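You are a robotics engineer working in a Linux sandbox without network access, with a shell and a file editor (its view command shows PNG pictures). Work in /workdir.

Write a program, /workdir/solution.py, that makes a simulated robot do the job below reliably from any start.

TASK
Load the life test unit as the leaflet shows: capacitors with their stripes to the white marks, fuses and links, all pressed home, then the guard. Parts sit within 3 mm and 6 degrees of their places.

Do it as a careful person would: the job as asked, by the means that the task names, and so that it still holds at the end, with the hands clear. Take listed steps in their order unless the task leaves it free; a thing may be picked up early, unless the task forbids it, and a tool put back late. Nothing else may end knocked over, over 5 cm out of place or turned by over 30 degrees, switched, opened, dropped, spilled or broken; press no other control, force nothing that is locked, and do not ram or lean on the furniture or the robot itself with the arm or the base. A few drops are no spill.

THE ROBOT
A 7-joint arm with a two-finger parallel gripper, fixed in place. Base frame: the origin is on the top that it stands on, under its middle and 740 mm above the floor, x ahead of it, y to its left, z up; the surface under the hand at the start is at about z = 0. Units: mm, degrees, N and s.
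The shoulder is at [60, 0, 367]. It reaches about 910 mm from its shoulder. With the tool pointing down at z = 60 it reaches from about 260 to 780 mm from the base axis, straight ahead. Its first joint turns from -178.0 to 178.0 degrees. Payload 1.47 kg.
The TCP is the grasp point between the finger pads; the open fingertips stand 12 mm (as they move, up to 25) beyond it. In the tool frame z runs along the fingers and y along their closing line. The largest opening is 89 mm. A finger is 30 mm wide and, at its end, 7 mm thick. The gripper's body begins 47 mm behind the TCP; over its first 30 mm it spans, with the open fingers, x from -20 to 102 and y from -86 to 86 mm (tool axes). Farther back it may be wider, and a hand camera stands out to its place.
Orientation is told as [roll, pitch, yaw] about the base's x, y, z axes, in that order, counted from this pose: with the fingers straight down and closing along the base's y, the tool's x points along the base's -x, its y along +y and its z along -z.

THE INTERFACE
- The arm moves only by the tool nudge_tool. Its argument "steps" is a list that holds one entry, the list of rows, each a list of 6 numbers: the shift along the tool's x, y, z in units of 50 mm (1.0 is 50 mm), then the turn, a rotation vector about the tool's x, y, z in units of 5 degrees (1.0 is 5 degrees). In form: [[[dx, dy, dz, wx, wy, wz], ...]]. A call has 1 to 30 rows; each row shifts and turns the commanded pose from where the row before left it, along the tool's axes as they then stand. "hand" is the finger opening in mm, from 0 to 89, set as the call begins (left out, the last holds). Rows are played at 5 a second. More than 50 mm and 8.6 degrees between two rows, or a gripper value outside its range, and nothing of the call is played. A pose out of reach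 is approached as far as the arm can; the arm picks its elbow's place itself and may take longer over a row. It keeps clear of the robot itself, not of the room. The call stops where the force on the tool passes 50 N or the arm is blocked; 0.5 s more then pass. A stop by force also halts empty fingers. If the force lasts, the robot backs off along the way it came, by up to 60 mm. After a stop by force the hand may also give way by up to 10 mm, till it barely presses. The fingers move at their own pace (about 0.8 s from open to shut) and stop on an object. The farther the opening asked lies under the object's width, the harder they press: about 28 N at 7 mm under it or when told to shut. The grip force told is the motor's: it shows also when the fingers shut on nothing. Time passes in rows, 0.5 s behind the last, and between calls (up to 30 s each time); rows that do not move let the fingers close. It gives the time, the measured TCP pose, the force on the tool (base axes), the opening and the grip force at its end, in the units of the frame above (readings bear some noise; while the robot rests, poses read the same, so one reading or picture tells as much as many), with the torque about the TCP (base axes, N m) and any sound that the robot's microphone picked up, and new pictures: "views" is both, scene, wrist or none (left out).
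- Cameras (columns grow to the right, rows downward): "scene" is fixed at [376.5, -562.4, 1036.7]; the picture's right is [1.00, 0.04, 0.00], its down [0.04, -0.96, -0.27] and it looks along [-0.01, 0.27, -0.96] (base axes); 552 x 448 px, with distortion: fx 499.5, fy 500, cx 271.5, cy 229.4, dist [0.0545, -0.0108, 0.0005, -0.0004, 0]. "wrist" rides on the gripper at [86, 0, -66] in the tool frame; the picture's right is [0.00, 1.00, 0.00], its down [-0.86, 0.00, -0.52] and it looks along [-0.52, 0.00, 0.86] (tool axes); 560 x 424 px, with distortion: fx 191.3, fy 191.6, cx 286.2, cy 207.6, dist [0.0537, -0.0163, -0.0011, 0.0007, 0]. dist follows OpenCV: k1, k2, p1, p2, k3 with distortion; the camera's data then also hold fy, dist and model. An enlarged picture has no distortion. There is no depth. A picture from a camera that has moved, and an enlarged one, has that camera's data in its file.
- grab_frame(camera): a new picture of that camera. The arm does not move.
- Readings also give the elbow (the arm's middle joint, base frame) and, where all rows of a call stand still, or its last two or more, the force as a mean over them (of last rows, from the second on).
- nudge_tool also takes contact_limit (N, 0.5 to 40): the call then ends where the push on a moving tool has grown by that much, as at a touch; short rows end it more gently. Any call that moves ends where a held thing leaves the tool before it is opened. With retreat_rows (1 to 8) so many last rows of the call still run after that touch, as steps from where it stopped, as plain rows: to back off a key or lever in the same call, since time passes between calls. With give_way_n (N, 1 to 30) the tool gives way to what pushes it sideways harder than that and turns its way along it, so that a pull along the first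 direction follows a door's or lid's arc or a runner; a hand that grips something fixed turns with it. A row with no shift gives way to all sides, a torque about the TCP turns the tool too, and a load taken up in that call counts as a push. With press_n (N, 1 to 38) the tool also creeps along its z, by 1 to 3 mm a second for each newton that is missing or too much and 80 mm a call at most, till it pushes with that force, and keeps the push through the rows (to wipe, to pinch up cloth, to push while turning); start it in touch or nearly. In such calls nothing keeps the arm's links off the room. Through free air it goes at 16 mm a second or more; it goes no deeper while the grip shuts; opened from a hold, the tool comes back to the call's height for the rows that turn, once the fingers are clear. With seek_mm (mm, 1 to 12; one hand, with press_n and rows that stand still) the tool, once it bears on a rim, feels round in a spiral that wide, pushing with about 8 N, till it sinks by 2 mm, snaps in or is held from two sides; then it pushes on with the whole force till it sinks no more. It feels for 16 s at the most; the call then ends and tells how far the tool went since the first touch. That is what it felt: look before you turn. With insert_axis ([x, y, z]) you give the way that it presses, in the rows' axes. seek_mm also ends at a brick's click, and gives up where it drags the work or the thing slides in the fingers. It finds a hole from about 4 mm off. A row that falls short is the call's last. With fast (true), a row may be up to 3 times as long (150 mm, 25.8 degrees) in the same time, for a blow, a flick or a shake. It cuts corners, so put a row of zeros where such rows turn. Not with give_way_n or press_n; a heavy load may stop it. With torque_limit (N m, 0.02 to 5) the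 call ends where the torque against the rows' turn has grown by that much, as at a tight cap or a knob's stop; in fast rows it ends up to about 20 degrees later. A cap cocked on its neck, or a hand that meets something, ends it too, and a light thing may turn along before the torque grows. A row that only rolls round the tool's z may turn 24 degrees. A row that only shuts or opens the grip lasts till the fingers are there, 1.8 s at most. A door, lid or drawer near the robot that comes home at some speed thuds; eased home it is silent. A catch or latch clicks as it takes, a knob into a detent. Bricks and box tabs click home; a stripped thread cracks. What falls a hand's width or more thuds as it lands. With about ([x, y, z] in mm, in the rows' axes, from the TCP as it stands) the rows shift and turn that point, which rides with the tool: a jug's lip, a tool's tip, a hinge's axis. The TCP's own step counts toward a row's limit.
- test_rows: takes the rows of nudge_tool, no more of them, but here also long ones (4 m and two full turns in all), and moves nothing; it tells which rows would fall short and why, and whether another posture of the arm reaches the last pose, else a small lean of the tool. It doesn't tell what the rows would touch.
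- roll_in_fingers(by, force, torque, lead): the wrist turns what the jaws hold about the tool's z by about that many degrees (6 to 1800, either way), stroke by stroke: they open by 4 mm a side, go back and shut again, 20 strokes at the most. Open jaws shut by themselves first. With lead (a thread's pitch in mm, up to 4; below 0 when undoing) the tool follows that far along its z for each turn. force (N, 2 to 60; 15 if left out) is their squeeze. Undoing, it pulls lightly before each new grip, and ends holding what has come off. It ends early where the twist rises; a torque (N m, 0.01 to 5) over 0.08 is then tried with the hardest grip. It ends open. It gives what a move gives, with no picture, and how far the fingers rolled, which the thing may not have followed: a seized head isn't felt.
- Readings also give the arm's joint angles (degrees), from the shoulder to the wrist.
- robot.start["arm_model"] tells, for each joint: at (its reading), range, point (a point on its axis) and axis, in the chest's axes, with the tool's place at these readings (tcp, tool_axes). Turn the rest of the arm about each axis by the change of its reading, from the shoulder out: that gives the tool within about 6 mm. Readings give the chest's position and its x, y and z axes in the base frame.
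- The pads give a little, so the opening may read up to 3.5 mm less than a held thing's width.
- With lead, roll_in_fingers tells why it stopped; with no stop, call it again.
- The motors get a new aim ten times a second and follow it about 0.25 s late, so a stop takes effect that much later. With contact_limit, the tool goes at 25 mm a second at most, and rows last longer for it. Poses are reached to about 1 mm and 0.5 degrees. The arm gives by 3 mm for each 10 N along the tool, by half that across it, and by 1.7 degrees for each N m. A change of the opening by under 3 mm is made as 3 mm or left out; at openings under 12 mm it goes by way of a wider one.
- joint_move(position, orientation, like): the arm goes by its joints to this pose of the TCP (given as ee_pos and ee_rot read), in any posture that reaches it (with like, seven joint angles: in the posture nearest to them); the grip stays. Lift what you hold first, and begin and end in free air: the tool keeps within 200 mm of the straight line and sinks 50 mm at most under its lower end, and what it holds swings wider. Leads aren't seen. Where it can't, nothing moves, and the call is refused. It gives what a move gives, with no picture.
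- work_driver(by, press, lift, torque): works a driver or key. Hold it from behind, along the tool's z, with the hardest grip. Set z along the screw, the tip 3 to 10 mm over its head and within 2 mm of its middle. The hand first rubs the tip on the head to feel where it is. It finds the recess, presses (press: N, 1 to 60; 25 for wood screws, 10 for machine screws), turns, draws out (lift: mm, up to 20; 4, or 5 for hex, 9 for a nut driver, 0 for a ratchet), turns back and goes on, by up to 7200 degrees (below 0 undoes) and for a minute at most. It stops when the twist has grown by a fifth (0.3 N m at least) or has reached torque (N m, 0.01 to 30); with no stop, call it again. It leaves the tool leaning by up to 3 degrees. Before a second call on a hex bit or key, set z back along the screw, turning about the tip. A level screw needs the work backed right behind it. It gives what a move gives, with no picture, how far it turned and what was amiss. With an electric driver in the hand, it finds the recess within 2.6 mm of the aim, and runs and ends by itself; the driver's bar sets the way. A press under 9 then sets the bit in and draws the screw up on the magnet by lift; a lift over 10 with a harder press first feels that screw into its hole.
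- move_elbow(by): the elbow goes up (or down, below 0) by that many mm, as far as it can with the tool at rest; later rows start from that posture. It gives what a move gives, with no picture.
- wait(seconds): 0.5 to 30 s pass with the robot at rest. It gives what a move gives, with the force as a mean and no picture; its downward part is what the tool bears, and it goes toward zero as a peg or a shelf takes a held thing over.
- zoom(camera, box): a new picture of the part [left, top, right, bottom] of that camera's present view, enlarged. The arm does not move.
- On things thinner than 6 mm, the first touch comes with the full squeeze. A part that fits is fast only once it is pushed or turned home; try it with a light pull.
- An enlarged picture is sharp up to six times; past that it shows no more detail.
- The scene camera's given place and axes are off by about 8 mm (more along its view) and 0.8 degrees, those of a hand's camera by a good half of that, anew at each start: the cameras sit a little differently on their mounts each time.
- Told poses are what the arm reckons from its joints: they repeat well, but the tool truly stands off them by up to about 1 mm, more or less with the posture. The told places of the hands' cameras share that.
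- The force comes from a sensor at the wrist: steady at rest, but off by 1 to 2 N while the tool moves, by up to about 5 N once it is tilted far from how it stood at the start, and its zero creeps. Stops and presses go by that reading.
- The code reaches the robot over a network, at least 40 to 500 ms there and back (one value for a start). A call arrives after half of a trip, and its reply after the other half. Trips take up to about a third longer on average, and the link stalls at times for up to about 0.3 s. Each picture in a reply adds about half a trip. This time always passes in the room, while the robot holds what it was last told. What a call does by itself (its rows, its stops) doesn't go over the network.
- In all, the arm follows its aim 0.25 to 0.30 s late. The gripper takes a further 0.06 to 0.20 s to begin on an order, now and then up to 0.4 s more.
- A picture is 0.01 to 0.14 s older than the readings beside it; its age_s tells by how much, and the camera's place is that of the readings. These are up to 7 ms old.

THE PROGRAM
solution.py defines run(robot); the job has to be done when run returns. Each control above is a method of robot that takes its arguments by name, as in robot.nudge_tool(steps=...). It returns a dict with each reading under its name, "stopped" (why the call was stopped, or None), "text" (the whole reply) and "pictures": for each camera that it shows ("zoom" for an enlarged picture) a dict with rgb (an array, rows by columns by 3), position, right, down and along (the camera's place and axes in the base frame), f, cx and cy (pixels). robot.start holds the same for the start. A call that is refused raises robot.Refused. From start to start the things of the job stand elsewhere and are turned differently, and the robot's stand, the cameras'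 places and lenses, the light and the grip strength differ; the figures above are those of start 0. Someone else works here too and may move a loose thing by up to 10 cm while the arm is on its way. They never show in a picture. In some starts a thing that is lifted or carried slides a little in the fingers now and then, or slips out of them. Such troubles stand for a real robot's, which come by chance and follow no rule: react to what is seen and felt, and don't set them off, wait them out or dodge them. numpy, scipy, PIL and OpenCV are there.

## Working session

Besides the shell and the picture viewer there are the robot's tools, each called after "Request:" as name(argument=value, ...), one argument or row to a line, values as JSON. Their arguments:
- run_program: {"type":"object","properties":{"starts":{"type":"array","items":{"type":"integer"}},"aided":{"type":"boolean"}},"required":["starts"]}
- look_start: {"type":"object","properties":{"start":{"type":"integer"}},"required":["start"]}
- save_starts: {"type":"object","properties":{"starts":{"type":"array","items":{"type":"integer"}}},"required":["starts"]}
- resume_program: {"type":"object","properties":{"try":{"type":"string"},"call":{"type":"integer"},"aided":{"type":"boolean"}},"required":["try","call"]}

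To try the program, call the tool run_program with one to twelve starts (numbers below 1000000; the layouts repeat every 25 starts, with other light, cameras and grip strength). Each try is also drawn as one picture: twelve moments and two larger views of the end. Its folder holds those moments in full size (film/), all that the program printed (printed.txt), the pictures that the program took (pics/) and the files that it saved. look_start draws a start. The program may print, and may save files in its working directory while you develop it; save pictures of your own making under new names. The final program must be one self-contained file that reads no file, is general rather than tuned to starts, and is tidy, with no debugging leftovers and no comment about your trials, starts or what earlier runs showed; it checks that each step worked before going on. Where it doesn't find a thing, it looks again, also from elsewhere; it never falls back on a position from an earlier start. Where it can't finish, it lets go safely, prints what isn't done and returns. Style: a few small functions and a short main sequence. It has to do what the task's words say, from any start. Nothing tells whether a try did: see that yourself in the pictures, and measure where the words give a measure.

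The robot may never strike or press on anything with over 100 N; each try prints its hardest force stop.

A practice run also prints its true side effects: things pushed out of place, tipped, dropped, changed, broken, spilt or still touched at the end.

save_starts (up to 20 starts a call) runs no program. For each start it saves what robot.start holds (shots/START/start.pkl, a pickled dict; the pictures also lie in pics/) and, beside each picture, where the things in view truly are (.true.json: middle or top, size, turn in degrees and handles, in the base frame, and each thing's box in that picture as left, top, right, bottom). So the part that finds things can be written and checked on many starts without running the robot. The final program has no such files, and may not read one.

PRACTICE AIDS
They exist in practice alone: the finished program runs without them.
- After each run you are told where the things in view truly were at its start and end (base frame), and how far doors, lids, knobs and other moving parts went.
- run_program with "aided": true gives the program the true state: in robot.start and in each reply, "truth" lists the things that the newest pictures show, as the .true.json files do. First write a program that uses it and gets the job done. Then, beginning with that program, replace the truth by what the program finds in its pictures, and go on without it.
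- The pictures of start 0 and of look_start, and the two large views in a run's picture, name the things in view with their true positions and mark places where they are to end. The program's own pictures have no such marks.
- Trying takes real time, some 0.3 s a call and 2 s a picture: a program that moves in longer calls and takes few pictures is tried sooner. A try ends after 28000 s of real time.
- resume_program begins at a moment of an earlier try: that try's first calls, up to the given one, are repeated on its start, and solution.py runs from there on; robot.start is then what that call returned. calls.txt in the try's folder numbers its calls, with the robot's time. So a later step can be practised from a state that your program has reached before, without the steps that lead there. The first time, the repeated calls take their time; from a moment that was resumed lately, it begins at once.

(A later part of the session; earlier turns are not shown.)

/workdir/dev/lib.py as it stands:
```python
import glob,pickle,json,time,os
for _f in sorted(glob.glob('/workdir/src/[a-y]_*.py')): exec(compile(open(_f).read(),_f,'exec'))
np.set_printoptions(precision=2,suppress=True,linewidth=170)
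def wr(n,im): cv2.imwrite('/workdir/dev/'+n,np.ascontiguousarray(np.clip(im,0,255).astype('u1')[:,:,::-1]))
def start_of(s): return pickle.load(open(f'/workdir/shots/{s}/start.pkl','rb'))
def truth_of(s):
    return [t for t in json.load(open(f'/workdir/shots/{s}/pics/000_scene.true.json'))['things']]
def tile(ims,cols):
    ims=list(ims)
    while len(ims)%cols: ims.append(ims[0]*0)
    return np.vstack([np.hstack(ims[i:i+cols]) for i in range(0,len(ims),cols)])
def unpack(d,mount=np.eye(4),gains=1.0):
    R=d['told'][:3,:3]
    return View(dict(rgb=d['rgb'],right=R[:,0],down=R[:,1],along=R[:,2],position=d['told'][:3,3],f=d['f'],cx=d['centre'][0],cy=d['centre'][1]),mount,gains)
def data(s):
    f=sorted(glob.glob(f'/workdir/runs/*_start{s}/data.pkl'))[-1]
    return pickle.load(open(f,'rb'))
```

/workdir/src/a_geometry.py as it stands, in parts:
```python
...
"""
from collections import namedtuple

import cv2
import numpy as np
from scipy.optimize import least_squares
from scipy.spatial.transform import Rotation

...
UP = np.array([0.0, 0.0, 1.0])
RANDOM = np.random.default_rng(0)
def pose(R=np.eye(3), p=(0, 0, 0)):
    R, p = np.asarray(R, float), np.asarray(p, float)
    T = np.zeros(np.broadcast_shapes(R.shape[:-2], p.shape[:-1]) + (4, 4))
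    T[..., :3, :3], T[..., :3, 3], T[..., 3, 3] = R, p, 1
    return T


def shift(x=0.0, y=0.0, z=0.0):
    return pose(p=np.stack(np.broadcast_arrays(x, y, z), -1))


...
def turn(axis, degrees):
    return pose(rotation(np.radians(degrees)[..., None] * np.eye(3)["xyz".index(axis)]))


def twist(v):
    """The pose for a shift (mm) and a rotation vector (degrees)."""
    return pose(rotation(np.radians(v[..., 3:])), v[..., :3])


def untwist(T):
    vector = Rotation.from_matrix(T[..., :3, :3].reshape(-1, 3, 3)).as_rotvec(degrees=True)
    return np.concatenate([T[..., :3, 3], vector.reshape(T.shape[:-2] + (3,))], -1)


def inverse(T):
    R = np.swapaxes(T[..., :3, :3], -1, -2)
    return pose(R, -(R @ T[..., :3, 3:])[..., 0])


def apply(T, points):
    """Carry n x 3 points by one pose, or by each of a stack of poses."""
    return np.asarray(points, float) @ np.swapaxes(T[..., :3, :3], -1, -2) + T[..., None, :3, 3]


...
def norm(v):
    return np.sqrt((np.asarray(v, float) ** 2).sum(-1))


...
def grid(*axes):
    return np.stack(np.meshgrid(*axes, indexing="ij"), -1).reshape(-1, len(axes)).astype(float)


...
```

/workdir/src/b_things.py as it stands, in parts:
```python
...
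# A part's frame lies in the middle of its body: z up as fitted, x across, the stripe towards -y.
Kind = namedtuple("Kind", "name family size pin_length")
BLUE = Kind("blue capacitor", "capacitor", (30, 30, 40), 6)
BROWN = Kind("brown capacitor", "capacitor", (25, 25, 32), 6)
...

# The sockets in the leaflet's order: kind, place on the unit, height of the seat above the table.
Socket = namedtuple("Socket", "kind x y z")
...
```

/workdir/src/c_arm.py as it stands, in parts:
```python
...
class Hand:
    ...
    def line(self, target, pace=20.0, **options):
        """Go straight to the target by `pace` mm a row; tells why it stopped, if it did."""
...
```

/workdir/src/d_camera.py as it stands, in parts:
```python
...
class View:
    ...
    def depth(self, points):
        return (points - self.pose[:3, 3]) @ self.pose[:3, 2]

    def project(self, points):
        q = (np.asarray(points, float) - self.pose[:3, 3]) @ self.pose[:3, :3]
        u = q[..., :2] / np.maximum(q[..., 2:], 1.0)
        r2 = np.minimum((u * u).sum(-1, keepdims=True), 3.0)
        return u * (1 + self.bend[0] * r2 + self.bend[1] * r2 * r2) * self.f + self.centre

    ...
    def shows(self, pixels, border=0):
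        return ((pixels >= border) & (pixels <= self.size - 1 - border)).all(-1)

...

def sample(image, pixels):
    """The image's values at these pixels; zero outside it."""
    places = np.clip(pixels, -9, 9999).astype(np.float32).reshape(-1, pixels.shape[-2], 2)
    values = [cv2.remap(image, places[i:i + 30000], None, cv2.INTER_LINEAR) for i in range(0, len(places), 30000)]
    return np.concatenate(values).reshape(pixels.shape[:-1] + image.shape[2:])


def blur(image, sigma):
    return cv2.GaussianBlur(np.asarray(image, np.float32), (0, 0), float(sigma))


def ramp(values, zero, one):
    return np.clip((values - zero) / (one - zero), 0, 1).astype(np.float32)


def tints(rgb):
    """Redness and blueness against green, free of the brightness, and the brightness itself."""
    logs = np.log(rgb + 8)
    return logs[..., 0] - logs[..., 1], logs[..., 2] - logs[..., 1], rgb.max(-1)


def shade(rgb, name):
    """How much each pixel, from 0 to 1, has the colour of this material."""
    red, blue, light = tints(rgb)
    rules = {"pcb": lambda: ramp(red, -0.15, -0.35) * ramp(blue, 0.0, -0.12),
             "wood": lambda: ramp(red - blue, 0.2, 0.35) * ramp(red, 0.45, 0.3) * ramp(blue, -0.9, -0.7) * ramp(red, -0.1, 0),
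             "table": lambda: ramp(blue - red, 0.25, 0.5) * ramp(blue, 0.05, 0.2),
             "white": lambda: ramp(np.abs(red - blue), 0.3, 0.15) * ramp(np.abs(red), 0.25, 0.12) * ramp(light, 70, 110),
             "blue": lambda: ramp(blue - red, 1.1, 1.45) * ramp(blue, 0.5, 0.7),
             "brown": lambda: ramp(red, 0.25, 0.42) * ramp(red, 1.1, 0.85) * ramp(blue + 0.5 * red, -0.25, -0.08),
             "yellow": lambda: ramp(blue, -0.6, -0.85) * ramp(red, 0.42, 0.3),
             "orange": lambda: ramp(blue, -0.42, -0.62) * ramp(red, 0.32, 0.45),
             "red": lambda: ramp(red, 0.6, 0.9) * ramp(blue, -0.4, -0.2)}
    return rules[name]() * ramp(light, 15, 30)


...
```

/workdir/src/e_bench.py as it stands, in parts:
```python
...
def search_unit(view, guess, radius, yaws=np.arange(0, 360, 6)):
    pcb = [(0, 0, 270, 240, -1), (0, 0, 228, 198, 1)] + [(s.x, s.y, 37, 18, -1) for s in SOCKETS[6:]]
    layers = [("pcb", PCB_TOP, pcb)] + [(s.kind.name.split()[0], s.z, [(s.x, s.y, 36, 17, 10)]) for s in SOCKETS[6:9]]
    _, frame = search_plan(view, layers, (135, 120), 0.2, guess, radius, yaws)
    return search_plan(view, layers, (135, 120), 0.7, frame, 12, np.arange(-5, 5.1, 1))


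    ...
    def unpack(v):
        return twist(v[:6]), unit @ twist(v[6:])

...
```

View /workdir/dev/a.png

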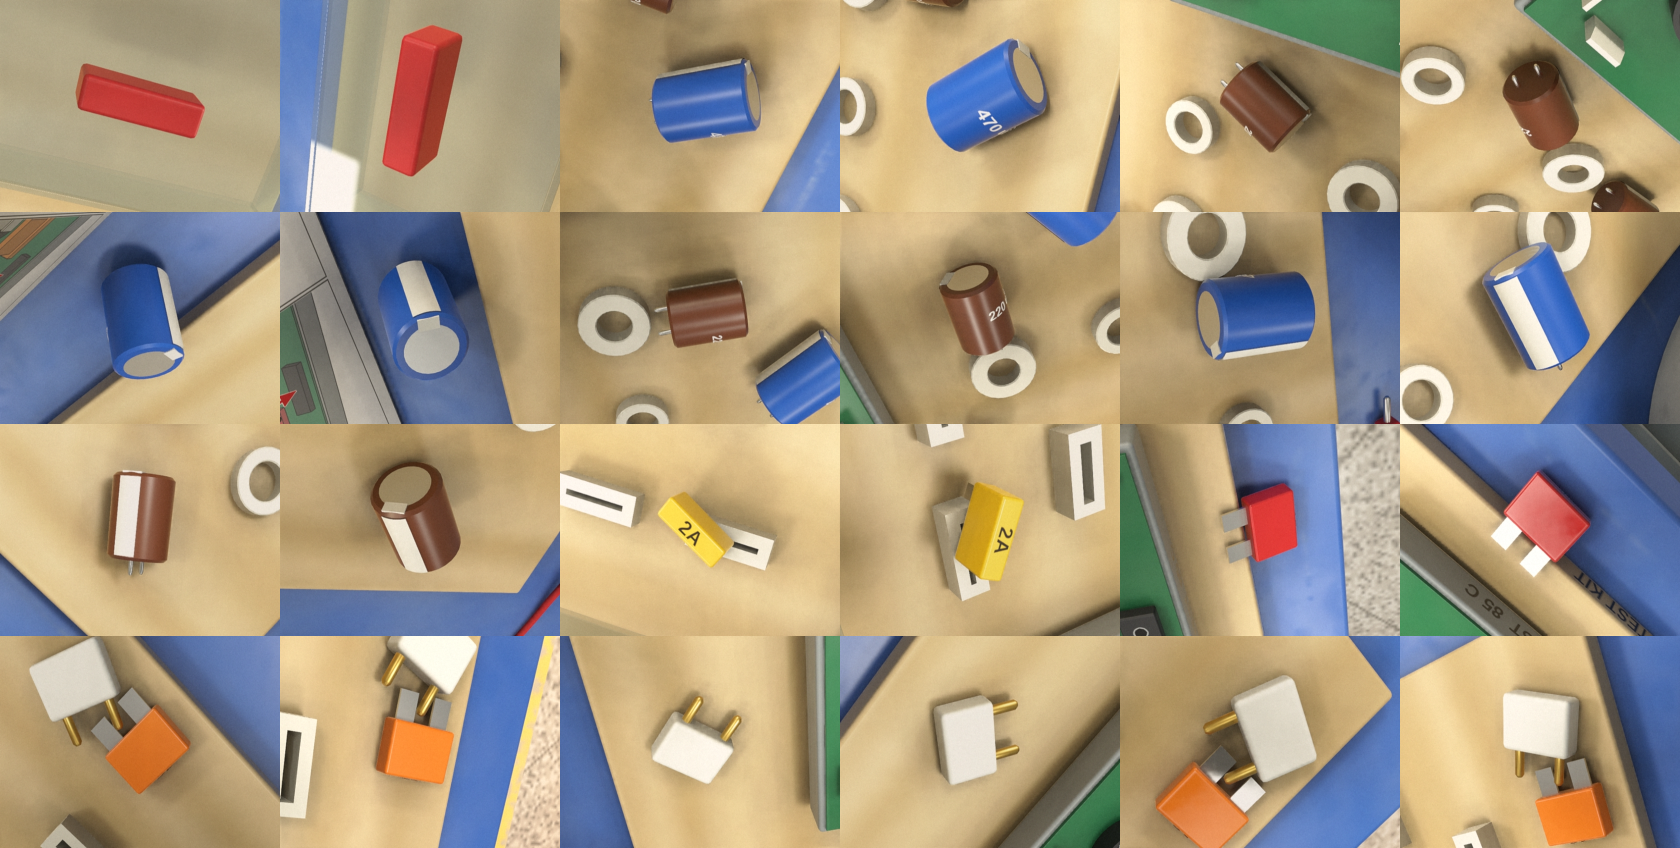

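```bash
cd /workdir/dev; cat > t.py <<'E'
from lib import *
d=data(0)
ims=[d['close'][i][1][j]['rgb'][50:370,120:440] for i,j in [(3,1),(5,1),(6,0),(6,1),(2,1),(8,1),(10,1),(11,1)]]
wr('a.png',tile([cv2.resize(i,(480,480),interpolation=cv2.INTER_CUBIC) for i in ims],4))
E
python t.py
```

```text
(no output)
```

View /workdir/dev/a.png

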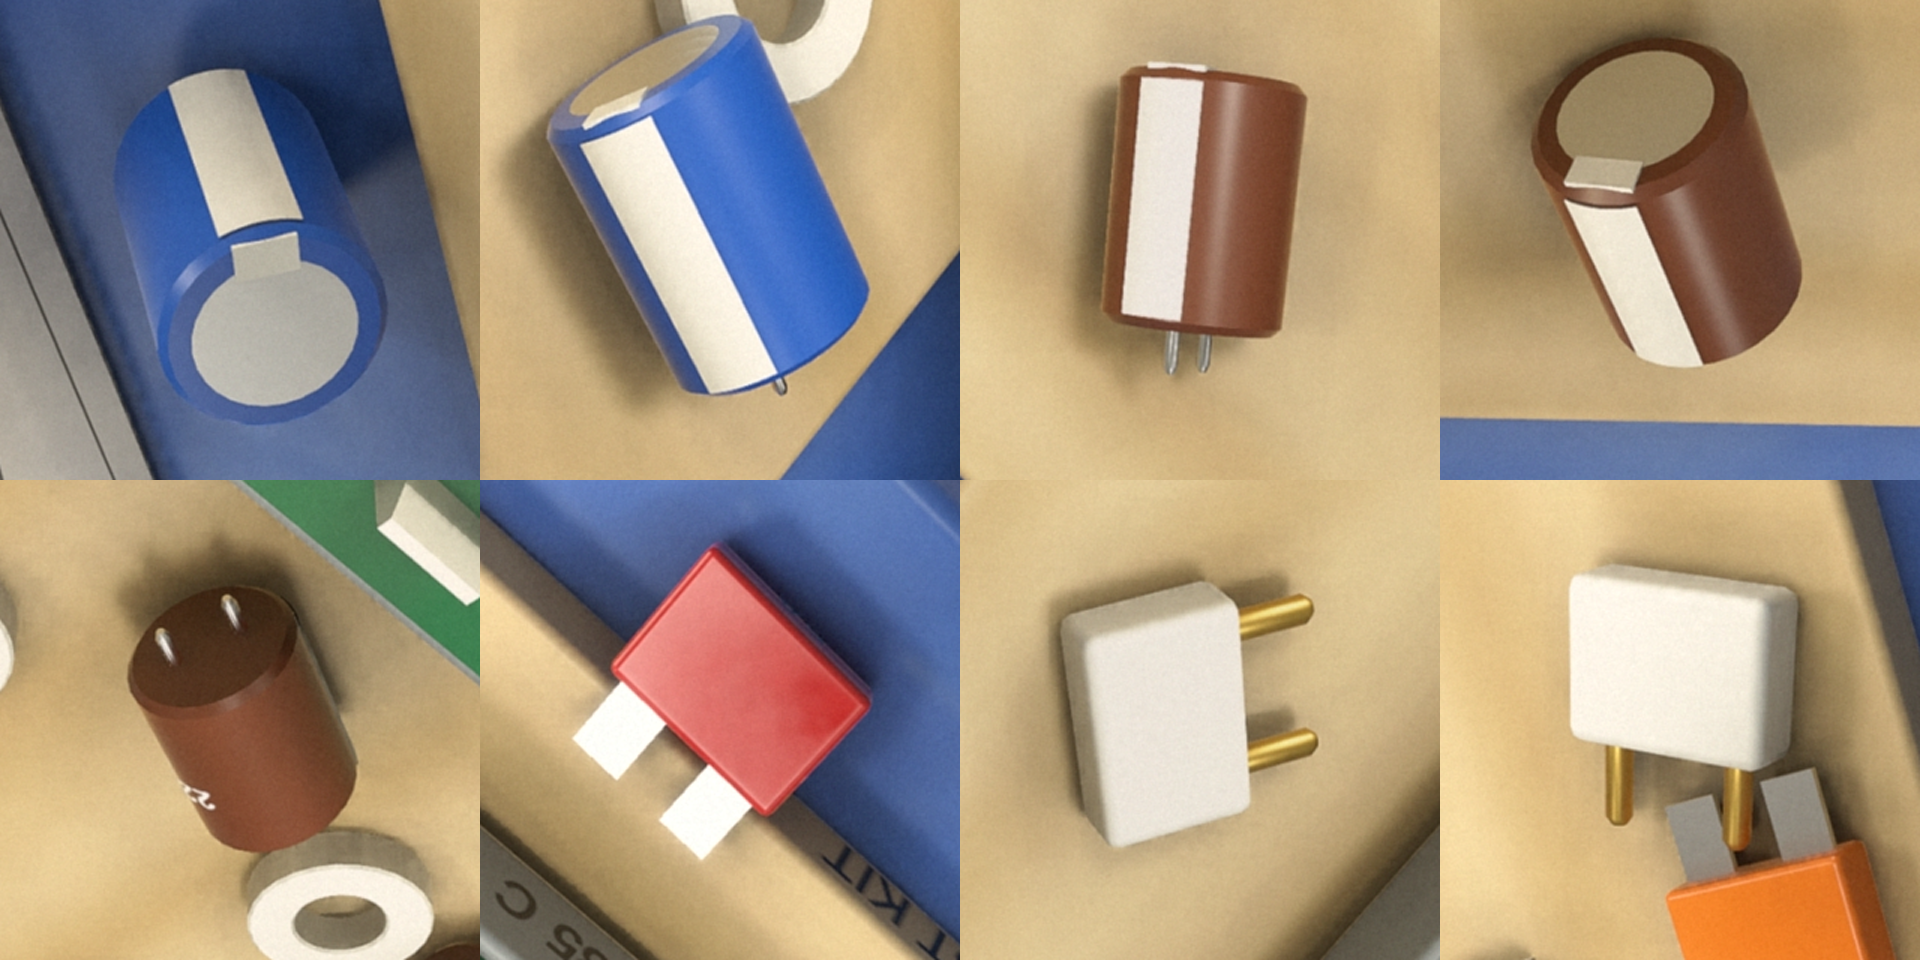

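```bash
cd /workdir; python - <<'E'
import re
s=open('src/a_geometry.py').read()
s=s.replace("from collections import namedtuple\n","from collections import namedtuple\nfrom functools import cache\n").replace("from scipy.spatial.transform import Rotation","from scipy.spatial import ConvexHull\nfrom scipy.spatial.transform import Rotation")
open('src/a_geometry.py','w').write(s)
s=open('src/b_things.py').read()
a=s.index('Kind = namedtuple'); b=s.index('# The sockets in')
s=s[:a]+'''Kind = namedtuple("Kind", "colour family size pin_length bevel")
BLUE = Kind("blue", "capacitor", (30, 30, 40), 6, 1.2)
BROWN = Kind("brown", "capacitor", (25, 25, 32), 6, 1.2)
YELLOW = Kind("yellow", "fuse", (29, 9, 22), 10, 1.0)
RED = Kind("red", "fuse", (29, 9, 22), 10, 1.0)
ORANGE = Kind("orange", "fuse", (29, 9, 22), 10, 1.0)
LINK = Kind("white", "link", (30, 11, 22), 12, 2.0)
GUARD = Kind("red", "guard", (50, 12, 18), 0, 1.5)

'''+s[b:]
open('src/b_things.py','w').write(s)
s=open('src/e_bench.py').read()
s=s.replace("s.kind.name.split()[0]","s.kind.colour")
open('src/e_bench.py','w').write(s)
E
cat > src/f_fit.py <<'E'
# ---------------------------------------------------------------- fitting a part's pose to pictures

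# Rows of skin: point, normal times area, material. Rows of edges: point, length along it, the two normals.
Shape = namedtuple("Shape", "skin edges")
BODY, STRIPE, LID, PIN = range(4)


def circle(radius, z, degrees=np.arange(0, 360, 11.25)):
    a = np.radians(degrees)
    return np.c_[radius * np.sin(a), -radius * np.cos(a), z + 0 * a]


def edge_rows(a, b, first, second):
    count = int(norm(b - a) / 3.5) + 1
    return [np.r_[a + (b - a) * (i + 0.5) / count, (b - a) / count, first, second] for i in range(count)]


def convex_piece(corners, spacing):
    """Points spread over the hull of these corners, and the hull's edges."""
    hull = ConvexHull(corners)
    normals, (a, b, c) = hull.equations[:, :3], np.swapaxes(corners[hull.simplices], 0, 1)
    count = int(hull.area / spacing ** 2)
    face = np.searchsorted(np.cumsum(norm(np.cross(b - a, c - a)) / 2), (np.arange(count) + 0.5) * hull.area / count)
    u, v = np.sort(np.arange(1, count + 1)[:, None] * [0.7548777, 0.5698403] % 1, 1).T[..., None]
    skin = np.c_[a[face] * u + b[face] * (v - u) + c[face] * (1 - v), normals[face] * hull.area / count]
    edges = []
    for i, (triangle, neighbours) in enumerate(zip(hull.simplices, hull.neighbors)):
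        for k, j in enumerate(neighbours):
            start, end = corners[np.delete(triangle, k)]
            if i < j and normals[i] @ normals[j] < 0.9999 and norm(end - start) > 1.9:
                edges += edge_rows(start, end, normals[i], normals[j])
    return skin, np.array(edges).reshape(-1, 12)


def capacitor_markings(radius, top):
    """The borders of the stripe, of the bare lid and of the white tab on it."""
    rows = []
    for a, b in zip(circle(radius + 0.1, 1.5 - top, [-20, 20]), circle(radius + 0.1, top - 1.5, [-20, 20])):
        rows += edge_rows(a, b, a * [1, 1, 0] / radius, np.zeros(3))
    lid = circle(0.76 * radius, top + 0.1, np.arange(30, 331, 15))
    tab = np.array([(-4, 5.5 - radius), (-4, 1 - radius), (4, 1 - radius), (4, 5.5 - radius), (-4, 5.5 - radius)])
    for path in (lid, np.c_[tab, np.full(5, top + 0.4)]):
        for a, b in zip(path, path[1:]):
            rows += edge_rows(a, b, UP, np.zeros(3))
    return np.array(rows)


@cache
def shape_of(kind):
    half, bevel, signs = np.array(kind.size) / 2, kind.bevel, grid([-1, 1], [-1, 1], [-1, 1])
    low, tip = -half[2], -half[2] - kind.pin_length
    if kind.family == "capacitor":
        corners = [circle(half[0] - a, side * (half[2] - b)) for a, b in ((0, bevel), (bevel, 0)) for side in (-1, 1)]
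        pins = [np.vstack([circle(0.9, z, np.arange(0, 360, 60)) for z in (low, tip)]) + [0, y, 0] for y in (-5, 5)]
    else:
        spokes = grid([0, 1], [0, 1], [0, 1])[1:]
        corners = [sign * (half - bevel + bevel * spokes / norm(spokes)[:, None]) for sign in signs]
        pins = {"fuse": [grid([x - 4.3, x + 4.3], [-0.5, 0.5], [low, tip]) for x in (-7.7, 7.7)], "guard": [],
                "link": [np.vstack([circle(2, z, np.arange(0, 360, 45)) for z in (low, tip + 1)]) + [x, 0, 0]
                         for x in (-10, 10)]}[kind.family]
    pieces = [convex_piece(np.vstack(corners), np.sqrt(half[0] * half[2]) / 4)] + [convex_piece(pin, 3.2) for pin in pins]
    skin, edges = (np.vstack(rows) for rows in zip(*pieces))
    x, y, z = skin[:, :3].T
    material = np.where(z < low - 0.01, PIN, BODY)
    if kind.family == "capacitor":
        material[(z > half[2] - 0.01) & (np.hypot(x, y) < 0.76 * half[0])] = LID
        material[(y < 5 - half[0]) & (np.abs(x) < 0.34 * half[0]) & (z > low + bevel)] = STRIPE
        edges = np.vstack([edges, capacitor_markings(half[0], half[2])])
    return Shape(np.c_[skin, material], edges)


def unhidden(kind, points, eyes):
    """False for those points of the pins that lie behind the body."""
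    half = np.array(kind.size) / 2
    under, above = -half[2] - points[:, 2], eyes[:, 2] - points[:, 2]
    crossing = points[:, :2] + (eyes - points)[:, :2] * (under / np.maximum(above, 1e-6))[:, None]
    inside = norm(crossing) < half[0] if kind.family == "capacitor" else (np.abs(crossing) < half[:2]).all(1)
    return (under < 0.01) | ~inside


def carry(poses, points):
    """Carry each point by a pose of its own."""
    return np.einsum("nij,nj->ni", poses[:, :3, :3], points) + poses[:, :3, 3]


class Evidence:
    """What one view tells about a part of this kind: its colours and its edges."""

    def __init__(self, view, kind, place):
        self.view, self.kind, self.shape = view, kind, shape_of(kind)
        self.scale = view.f / view.depth(place)
        smooth = blur(view.rgb, max(0.7, 0.2 * self.scale))
        red, blue, light = tints(smooth)
        self.body, white = shade(smooth, kind.colour), shade(smooth, "white")
        pin = shade(smooth, "gold" if kind is LINK else "metal")
        self.materials = np.dstack([2 * self.body - 1, 1.5 * white - self.body - 0.5, 0.3 - 1.3 * self.body,
                                    1.5 * pin - self.body - 0.3])
        self.tones = np.dstack([red, blue, 0.6 * np.log(light + 8)])
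        dx, dy = (cv2.Sobel(self.tones, -1, *order, scale=self.scale / 8) for order in ((1, 0), (0, 1)))
        xx, xy, yy = (dx * dx).sum(2), (dx * dy).sum(2), (dy * dy).sum(2)
        grain = np.dstack([xx - yy, 2 * xy]) / (xx + yy + 0.02)[..., None]
        self.grains = {width: blur(grain, width * self.scale) * np.hypot(1, 1.6 * width) for width in (1.2, 0.4)}

    def outline(self, poses):
        """The edges that show for each pose: its index, the points, their pixels and the edges' run in pixels."""
        edges, eyes = self.shape.edges, apply(inverse(poses), [self.view.pose[:3, 3]])[:, 0]
        first, second = (eyes @ n.T > (edges[:, :3] * n).sum(1) for n in (edges[:, 6:9], edges[:, 9:]))
        which, row = np.nonzero(first != second)
        keep = unhidden(self.kind, edges[row, :3], eyes[which])
        which, edges = which[keep], edges[row[keep]]
        pixels = self.view.project(carry(poses[which], edges[:, :3]))
        return which, edges[:, :3], pixels, self.view.project(carry(poses[which], edges[:, :3] + edges[:, 3:6])) - pixels

    def score(self, poses, width):
        skin, eyes = self.shape.skin, apply(inverse(poses), [self.view.pose[:3, 3]])[:, 0]
        areas = (eyes @ skin[:, 3:6].T - (skin[:, :3] * skin[:, 3:6]).sum(1)) / norm(eyes)[:, None]
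        which, row = np.nonzero(areas > 0)
        values = sample(self.materials, self.view.project(carry(poses[which], skin[row, :3])))
        values = values[np.arange(len(row)), skin[row, 6].astype(int)] * unhidden(self.kind, skin[row, :3], eyes[which])
        region = np.bincount(which, values * areas[which, row], len(poses))
        which, _, pixels, run = self.outline(poses)
        double = np.c_[run[:, 1] ** 2 - run[:, 0] ** 2, -2 * run[:, 0] * run[:, 1]] / (norm(run) + 1e-6)[:, None]
        along = (sample(self.grains[width], pixels) * double).sum(1) / self.scale
        return region + 4 * np.bincount(which, along - 0.25 * norm(run) / self.scale, len(poses))

    def misses(self, T, reach):
        """For each edge point its place, image normal, the way (mm) to the edge found within reach, and weights."""
        _, points, pixels, run = self.outline(T[None])
        normals = run[:, ::-1] * [1, -1] / (norm(run) + 1e-6)[:, None]
        steps = np.arange(-reach - 0.2, reach + 0.21, 0.1)
        lines = pixels[:, None] + normals[:, None] * steps[:, None] * self.scale
        tones = sum(sample(self.tones, lines + run[:, None] * s) for s in (-0.25, 0, 0.25)) / 3
        slope = norm(tones[:, 4:] - tones[:, :-4]) / 0.4
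        crest = np.c_[np.zeros(len(slope), bool), (slope[:, 1:-1] >= slope[:, :-2]) & (slope[:, 1:-1] > slope[:, 2:])]
        best = (np.sqrt(slope[:, :-1]) * crest * np.exp(-0.5 * (steps[2:-3] / reach) ** 2)).argmax(1)
        a, b, c = (slope[np.arange(len(best)), np.maximum(best + k, 0)] for k in (-1, 0, 1))
        way = steps[2 + best] + 0.05 * (a - c) / np.minimum(a - 2 * b + c, -1e-6)
        lengths = norm(run) / self.scale * self.view.shows(pixels, 3)
        return points, normals, way, lengths, ramp(b, 0.04, 0.15) * (best > 0)


def climb(score, poses, spreads, width, brood=14):
    """Improve each pose by random steps of shrinking size; returns the poses, best first."""
    for spread in spreads:
        steps = RANDOM.normal(size=(len(poses), brood, 6)) * spread * np.array([1, 1, 1, 4, 4, 4])
        steps[:, 0] = 0
        steps[:, 1::2] *= 0.4
        young = poses[:, None] @ twist(steps)
        scores = score(young.reshape(-1, 4, 4), width).reshape(len(poses), brood)
        poses = young[np.arange(len(poses)), scores.argmax(1)]
    return poses[np.argsort(-scores.max(1))]


def likenesses(kind):
    """The turns that leave a part's body looking nearly the same."""
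    if kind.family == "capacitor":
        return (turn("y", [0, 180])[:, None] @ turn("z", np.arange(0, 360, 15))).reshape(-1, 4, 4)
    return turn("y", [0] if kind is GUARD else [0, 90, 180, 270])


def polish(evidences, T, prior=None):
    """Draw the pose onto the edges; also tells the share of the outline that has an edge under it.

    `prior` maps poses to further residuals, each scaled so that 1 counts like an edge point 1 mm off.
    """
    probes = twist(np.vstack([np.zeros(6), 0.01 * np.eye(6)]))
    for reach in (1.6, 1.6, 1.2, 0.8, 0.8, 0.6, 0.6):
        rows, support = [], []
        for evidence in evidences:
            points, normals, way, lengths, strength = evidence.misses(T, reach)
            moved = (evidence.view.project(apply(T @ probes, points)) * normals).sum(2) / evidence.scale
            weights = np.sqrt(lengths / 3 * strength / (1 + (way / reach * 3) ** 2))
            rows.append(np.c_[100 * (moved[1:] - moved[0]).T, way] * weights[:, None])
            support.append((lengths * strength * (np.abs(way) < 0.4)).sum() / max(lengths.sum(), 60))
        if prior:
            extra = prior(T @ probes)
            rows.append(np.c_[100 * (extra[1:] - extra[0]).T, -extra[0]])
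        rows = np.vstack(rows + [np.c_[np.diag([0.1, 0.1, 0.1, 0.03, 0.03, 0.03]), np.zeros(6)]])
        T = T @ twist(np.linalg.lstsq(rows[:, :6], rows[:, 6], rcond=None)[0])
    return T, np.array(support)


Fit = namedtuple("Fit", "pose support cover")


def fit_part(views, kind, place, radius):
    """The pose of a part near this place, in any attitude, from two or more views."""
    evidences = [Evidence(view, kind, place) for view in views]

    def score(poses, width):
        return sum(evidence.score(poses, width) for evidence in evidences)

    offsets = grid(*[np.arange(-radius, radius + 1, 2.0)] * 2, np.arange(-20, 21, 2.0))
    mass = sum(sample(blur(e.body, 7 * e.scale), e.view.project(place + offsets)) for e in evidences)
    middle = place + offsets[(mass / len(views) - 0.15 * (norm(offsets) / radius) ** 2).argmax()]
    poses = pose(Rotation.random(1200, RANDOM).as_matrix(), middle + 2.5 * RANDOM.normal(size=(1200, 3)))
    poses = climb(score, poses[np.argsort(-score(poses, 1.2))[:30]], np.geomspace(3.5, 1.2, 9), 1.2)
    for count, width, spreads in ((8, 1.2, np.geomspace(1.5, 0.5, 7)), (4, 0.4, np.geomspace(0.8, 0.25, 7))):
        twins = poses[:count, None] @ likenesses(kind)
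        scores = score(twins.reshape(-1, 4, 4), width).reshape(count, 2, -1)
        twins = twins.reshape(count, 2, -1, 4, 4)[np.arange(count)[:, None], [0, 1], scores.argmax(2)]
        poses = climb(score, twins.reshape(-1, 4, 4), spreads, width)
    T, support = polish(evidences, poses[0])
    return Fit(T, support, score(T[None], 0.4)[0])


E
python - <<'E'
s=open('/workdir/src/f_fit.py').read()
s=s.replace('''    return turn("y", [0] if kind is GUARD else [0, 90, 180, 270])''','''    return turn("y", [0, 0] if kind is GUARD else [0, 180, 90, 270])''')
open('/workdir/src/f_fit.py','w').write(s)
s=open('/workdir/src/d_camera.py').read()
a=s.index('def sample('); b=s.index('def blur(')
s=s[:a]+'''def sample(image, pixels):
    """The image's values at these pixels; zero outside it."""
    count = pixels.size // 2
    places = np.zeros((count // 1000 + 1, 1000, 2), np.float32)
    places.reshape(-1, 2)[:count] = np.clip(pixels.reshape(-1, 2), -9, 9999)
    values = cv2.remap(image, places, None, cv2.INTER_LINEAR)
    return values.reshape((-1,) + image.shape[2:])[:count].reshape(pixels.shape[:-1] + image.shape[2:])


'''+s[b:]
s=s.replace('''             "blue": lambda: ramp(blue - red, 1.1, 1.45) * ramp(blue, 0.5, 0.7),''','''             "metal": lambda: ramp(np.abs(red - blue), 0.35, 0.15) * ramp(np.abs(red), 0.25, 0.12),
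             "gold": lambda: ramp(blue, -0.5, -0.75) * ramp(red, 0.55, 0.4),
             "blue": lambda: ramp(blue - red, 0.7, 1.3),''')
open('/workdir/src/d_camera.py','w').write(s)
E
cat >> dev/lib.py <<'E'
KINDS=[GUARD,BLUE,BROWN,BLUE,BROWN,BLUE,BROWN,YELLOW,RED,ORANGE,LINK,LINK]
def overlay(view,kind,T,size=240,span=62,text=''):
    e=Evidence(view,kind,T[:3,3]); _,_,px,run=e.outline(T[None]); c=view.project(T[:3,3]); k=size/(span*e.scale)
    M=np.array([[k,0,size/2-k*c[0]],[0,k,size/2-k*c[1]]]); im=cv2.warpAffine(np.clip(view.rgb,0,255).astype('u1'),M,(size,size),flags=cv2.INTER_AREA)
    for p,r in zip(px,run):
        a,b=((p+s*r-c)*k+size/2 for s in (-.25,.25)); cv2.line(im,tuple(np.round(a*16).astype(int)),tuple(np.round(b*16).astype(int)),(0,255,0),1,cv2.LINE_AA,4)
    cv2.putText(im,text,(2,12),0,.42,(255,0,255),1,cv2.LINE_AA); return im
def centre_of(kind,T): return apply(T,[(0,0,-kind.pin_length/2 if kind is not GUARD else -27)])[0]
E
cat > dev/tf.py <<'E'
from lib import *
import sys
cv2.setNumThreads(1)
def one(s):
    d=data(s); out=[]
    for i,((t,vs),kind) in enumerate(zip(d['close'],KINDS)):
        if len(vs)<2 or (s==8 and i==0): continue
        views=[unpack(v,d['mount'],d['gains']) for v in vs]
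        P=np.array(t['centre'],float)+np.random.default_rng(s*20+i).normal(size=3)*4
        if i==0: P[2]=75
        t0=time.time(); f=fit_part(views,kind,P,16)
        tilt=np.degrees(np.arccos(f.pose[2,2])); e=centre_of(kind,f.pose)-t['centre']
        out.append(dict(s=s,i=i,T=f.pose,sup=f.support,cover=f.cover,e=e,dt=tilt-t['tilt'],time=time.time()-t0,t=t))
    return out
if __name__=='__main__':
    from multiprocessing import Pool
    S=[int(a) for a in sys.argv[1:]] or range(25)
    R=sum(Pool(2).map(one,S),[]); pickle.dump(R,open('fits.pkl','wb'))
    ims=[]
    for r in R:
        bad=norm(r['e'])>2.2 or (abs(r['dt'])>3 and r['i'])
        if bad:
            print(r['s'],r['i'],r['e'].round(1),round(r['dt'],1),r['sup'],round(r['cover']))
            d=data(r['s']); ims+=[overlay(unpack(v,d['mount'],d['gains']),KINDS[r['i']],r['T'],190,text=f"{r['s']},{r['i']}") for v in d['close'][r['i']][1]]
    print(len(R),'time',np.mean([r['time'] for r in R]),'median e',np.median([r['e'] for r in R],0),np.median([np.abs(r['e']) for r in R],0))
    if ims: wr('a.png',tile(ims[:60],10))
E
cd dev; export OMP_NUM_THREADS=1 OPENBLAS_NUM_THREADS=1; time python tf.py 0 1 2 3
```

```text
0 0 [-3.4 -5.5  2.3] 11.3 [0.91 0.81] 1695
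0 2 [-4.8 -1.9 -0.7] -3.9 [0.67 0.78] 864
1 0 [  2.  -10.    1.3] 18.8 [0.89 0.82] 1761
1 2 [ 0.8  0.5 -2. ] 0.1 [0.95 0.91] 1602
1 4 [ 0.5 -0.2 -2.3] -0.3 [0.92 0.93] 1442
1 5 [ 0.4 -0.5 -2.1] 0.3 [0.96 0.99] 1643
1 6 [-5.  -1.8 -3. ] -1.1 [0.87 0.82] 636
1 7 [ 1.1 -0.5 -2.8] 2.8 [0.62 0.51] 1839
1 9 [ 0.2 -0.3 -2.5] -4.2 [0.55 0.64] 109
1 10 [ 0.7 -0.  -2.2] -1.6 [0.93 0.81] 1473
2 0 [8.  8.9 1.5] 21.7 [0.99 0.85] 2073
2 9 [ 0.1 -0.3 -2.3] -0.4 [0.93 0.74] 444
3 0 [ 0.6 -9.4  1.8] 17.2 [0.9  0.89] 1935
48 time 0.8118323385715485 median e [-0.   -0.15 -1.45] [0.52 0.42 1.64]
real	0m22.236s
user	0m40.152s
sys	0m1.146s
```

View /workdir/dev/a.png

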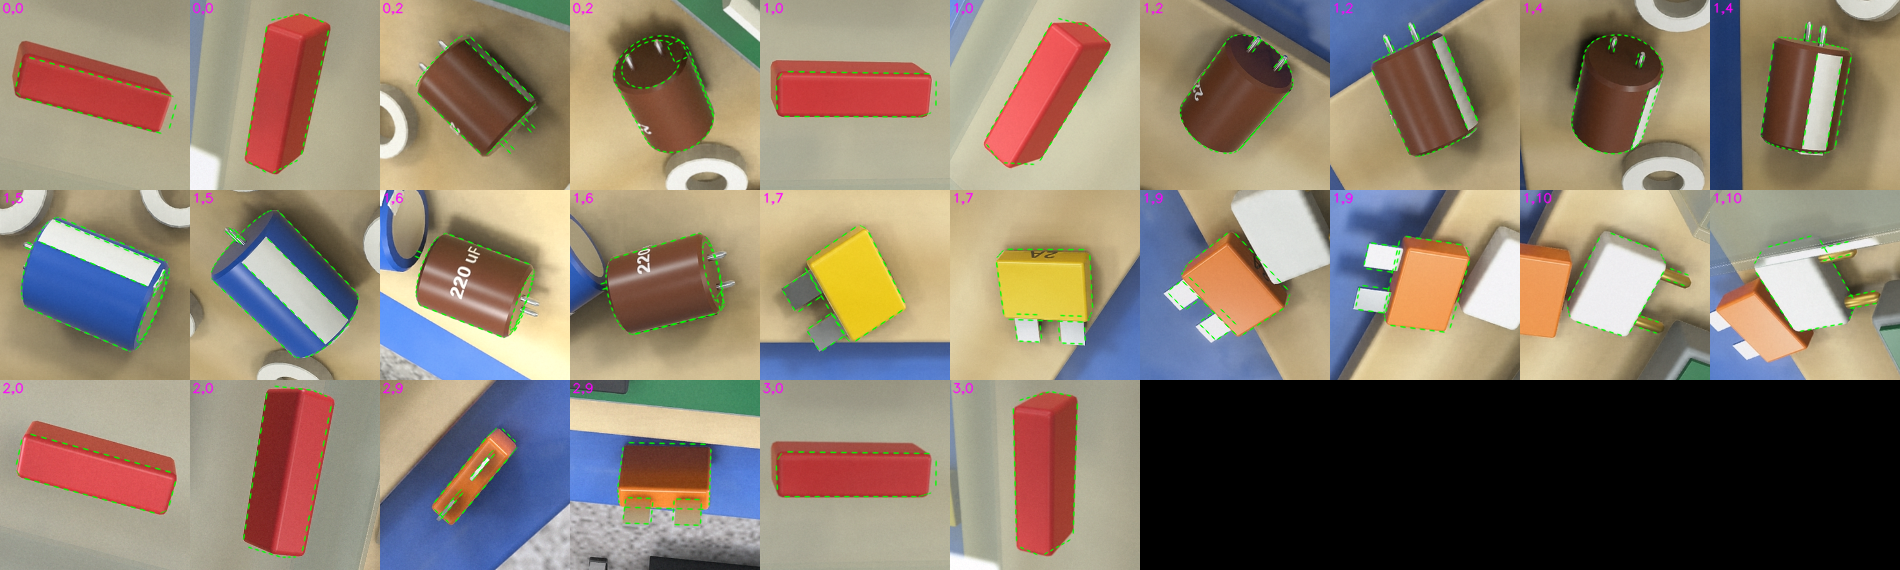

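```bash
cd /workdir/dev; export OMP_NUM_THREADS=1 OPENBLAS_NUM_THREADS=1; python tf.py >/dev/null; cat > t.py <<'E'
from lib import *
R=pickle.load(open('fits.pkl','rb'))
import matplotlib; matplotlib.use('Agg'); import matplotlib.pyplot as plt
S={}
for s in range(25):
    d=data(s); rs=[r for r in R if r['s']==s and r['i']]
    m=np.median([r['e'] for r in rs],0)
    print(s,m.round(1),d['unit'][2,3].round(1),untwist(d['mount']).round(1),[r['i'] for r in rs if norm(r['e']-m)>2 or abs(r['dt'])>3])
    for r in rs:
        if norm(r['e']-m)>2 or abs(r['dt'])>3: continue
        k=KINDS[r['i']]; sk=shape_of(k).skin
        for v in d['close'][r['i']][1]:
            v=unpack(v,d['mount'],d['gains']); eye=apply(inverse(r['T']),[v.pose[:3,3]])
            c=((eye-sk[:,:3])*sk[:,3:6]).sum(1)/norm(eye)/norm(sk[:,3:6])
            ok=(c>.35)&unhidden(k,sk[:,:3],np.repeat(eye,len(sk),0))
            col=sample(blur(v.rgb,1.2),v.project(apply(r['T'],sk[:,:3])))
            for mat in range(4):
                key=k.colour if mat==0 else ['', 'stripe','lid',k.family+'pin'][mat]
                S.setdefault(key,[]).append(col[ok&(sk[:,6]==mat)])
            ring=apply(shift(*r['T'][:3,3]),np.vstack([circle(rr,-8) for rr in (27,33)])); px=v.project(ring)
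            S.setdefault('bg',[]).append(sample(blur(v.rgb,1.2),px[v.shows(px)]))
S={k:np.vstack(v) for k,v in S.items() if len(np.vstack(v))}
pickle.dump(S,open('cols.pkl','wb'))
fig,ax=plt.subplots(2,2,figsize=(19,14))
C=dict(bg='k',blue='b',brown='brown',yellow='y',red='r',orange='orange',white='c',stripe='m',lid='g',fusepin='gray',linkpin='lime')
for k,c in C.items():
    x=S[k][np.random.permutation(len(S[k]))[:2500]]; r,b,l=tints(x)
    a=ax[0,0] if k in('bg','blue','brown','yellow','red','orange','white') else ax[0,1]
    a.plot(r,b,'.',color=c,ms=2,label=k)
    if k in('bg','white','brown','stripe'): ax[1,0].plot(r-b,l,'.',color=c,ms=2)
    if k in('bg','blue'): ax[1,1].plot(b-r,l,'.',color=c,ms=2)
ax[1,0].set_xlim(-.5,1.3); ax[1,1].set_xlim(0,2.5)
for a in ax.ravel(): a.grid()
ax[0,1].legend(); plt.tight_layout(); plt.savefig('a.png',dpi=90)
E
python t.py
```

```text
Traceback (most recent call last):
  File "/workdir/dev/t.py", line 3, in <module>
    import matplotlib; matplotlib.use('Agg'); import matplotlib.pyplot as plt
    ^^^^^^^^^^^^^^^^^
ModuleNotFoundError: No module named 'matplotlib'
```

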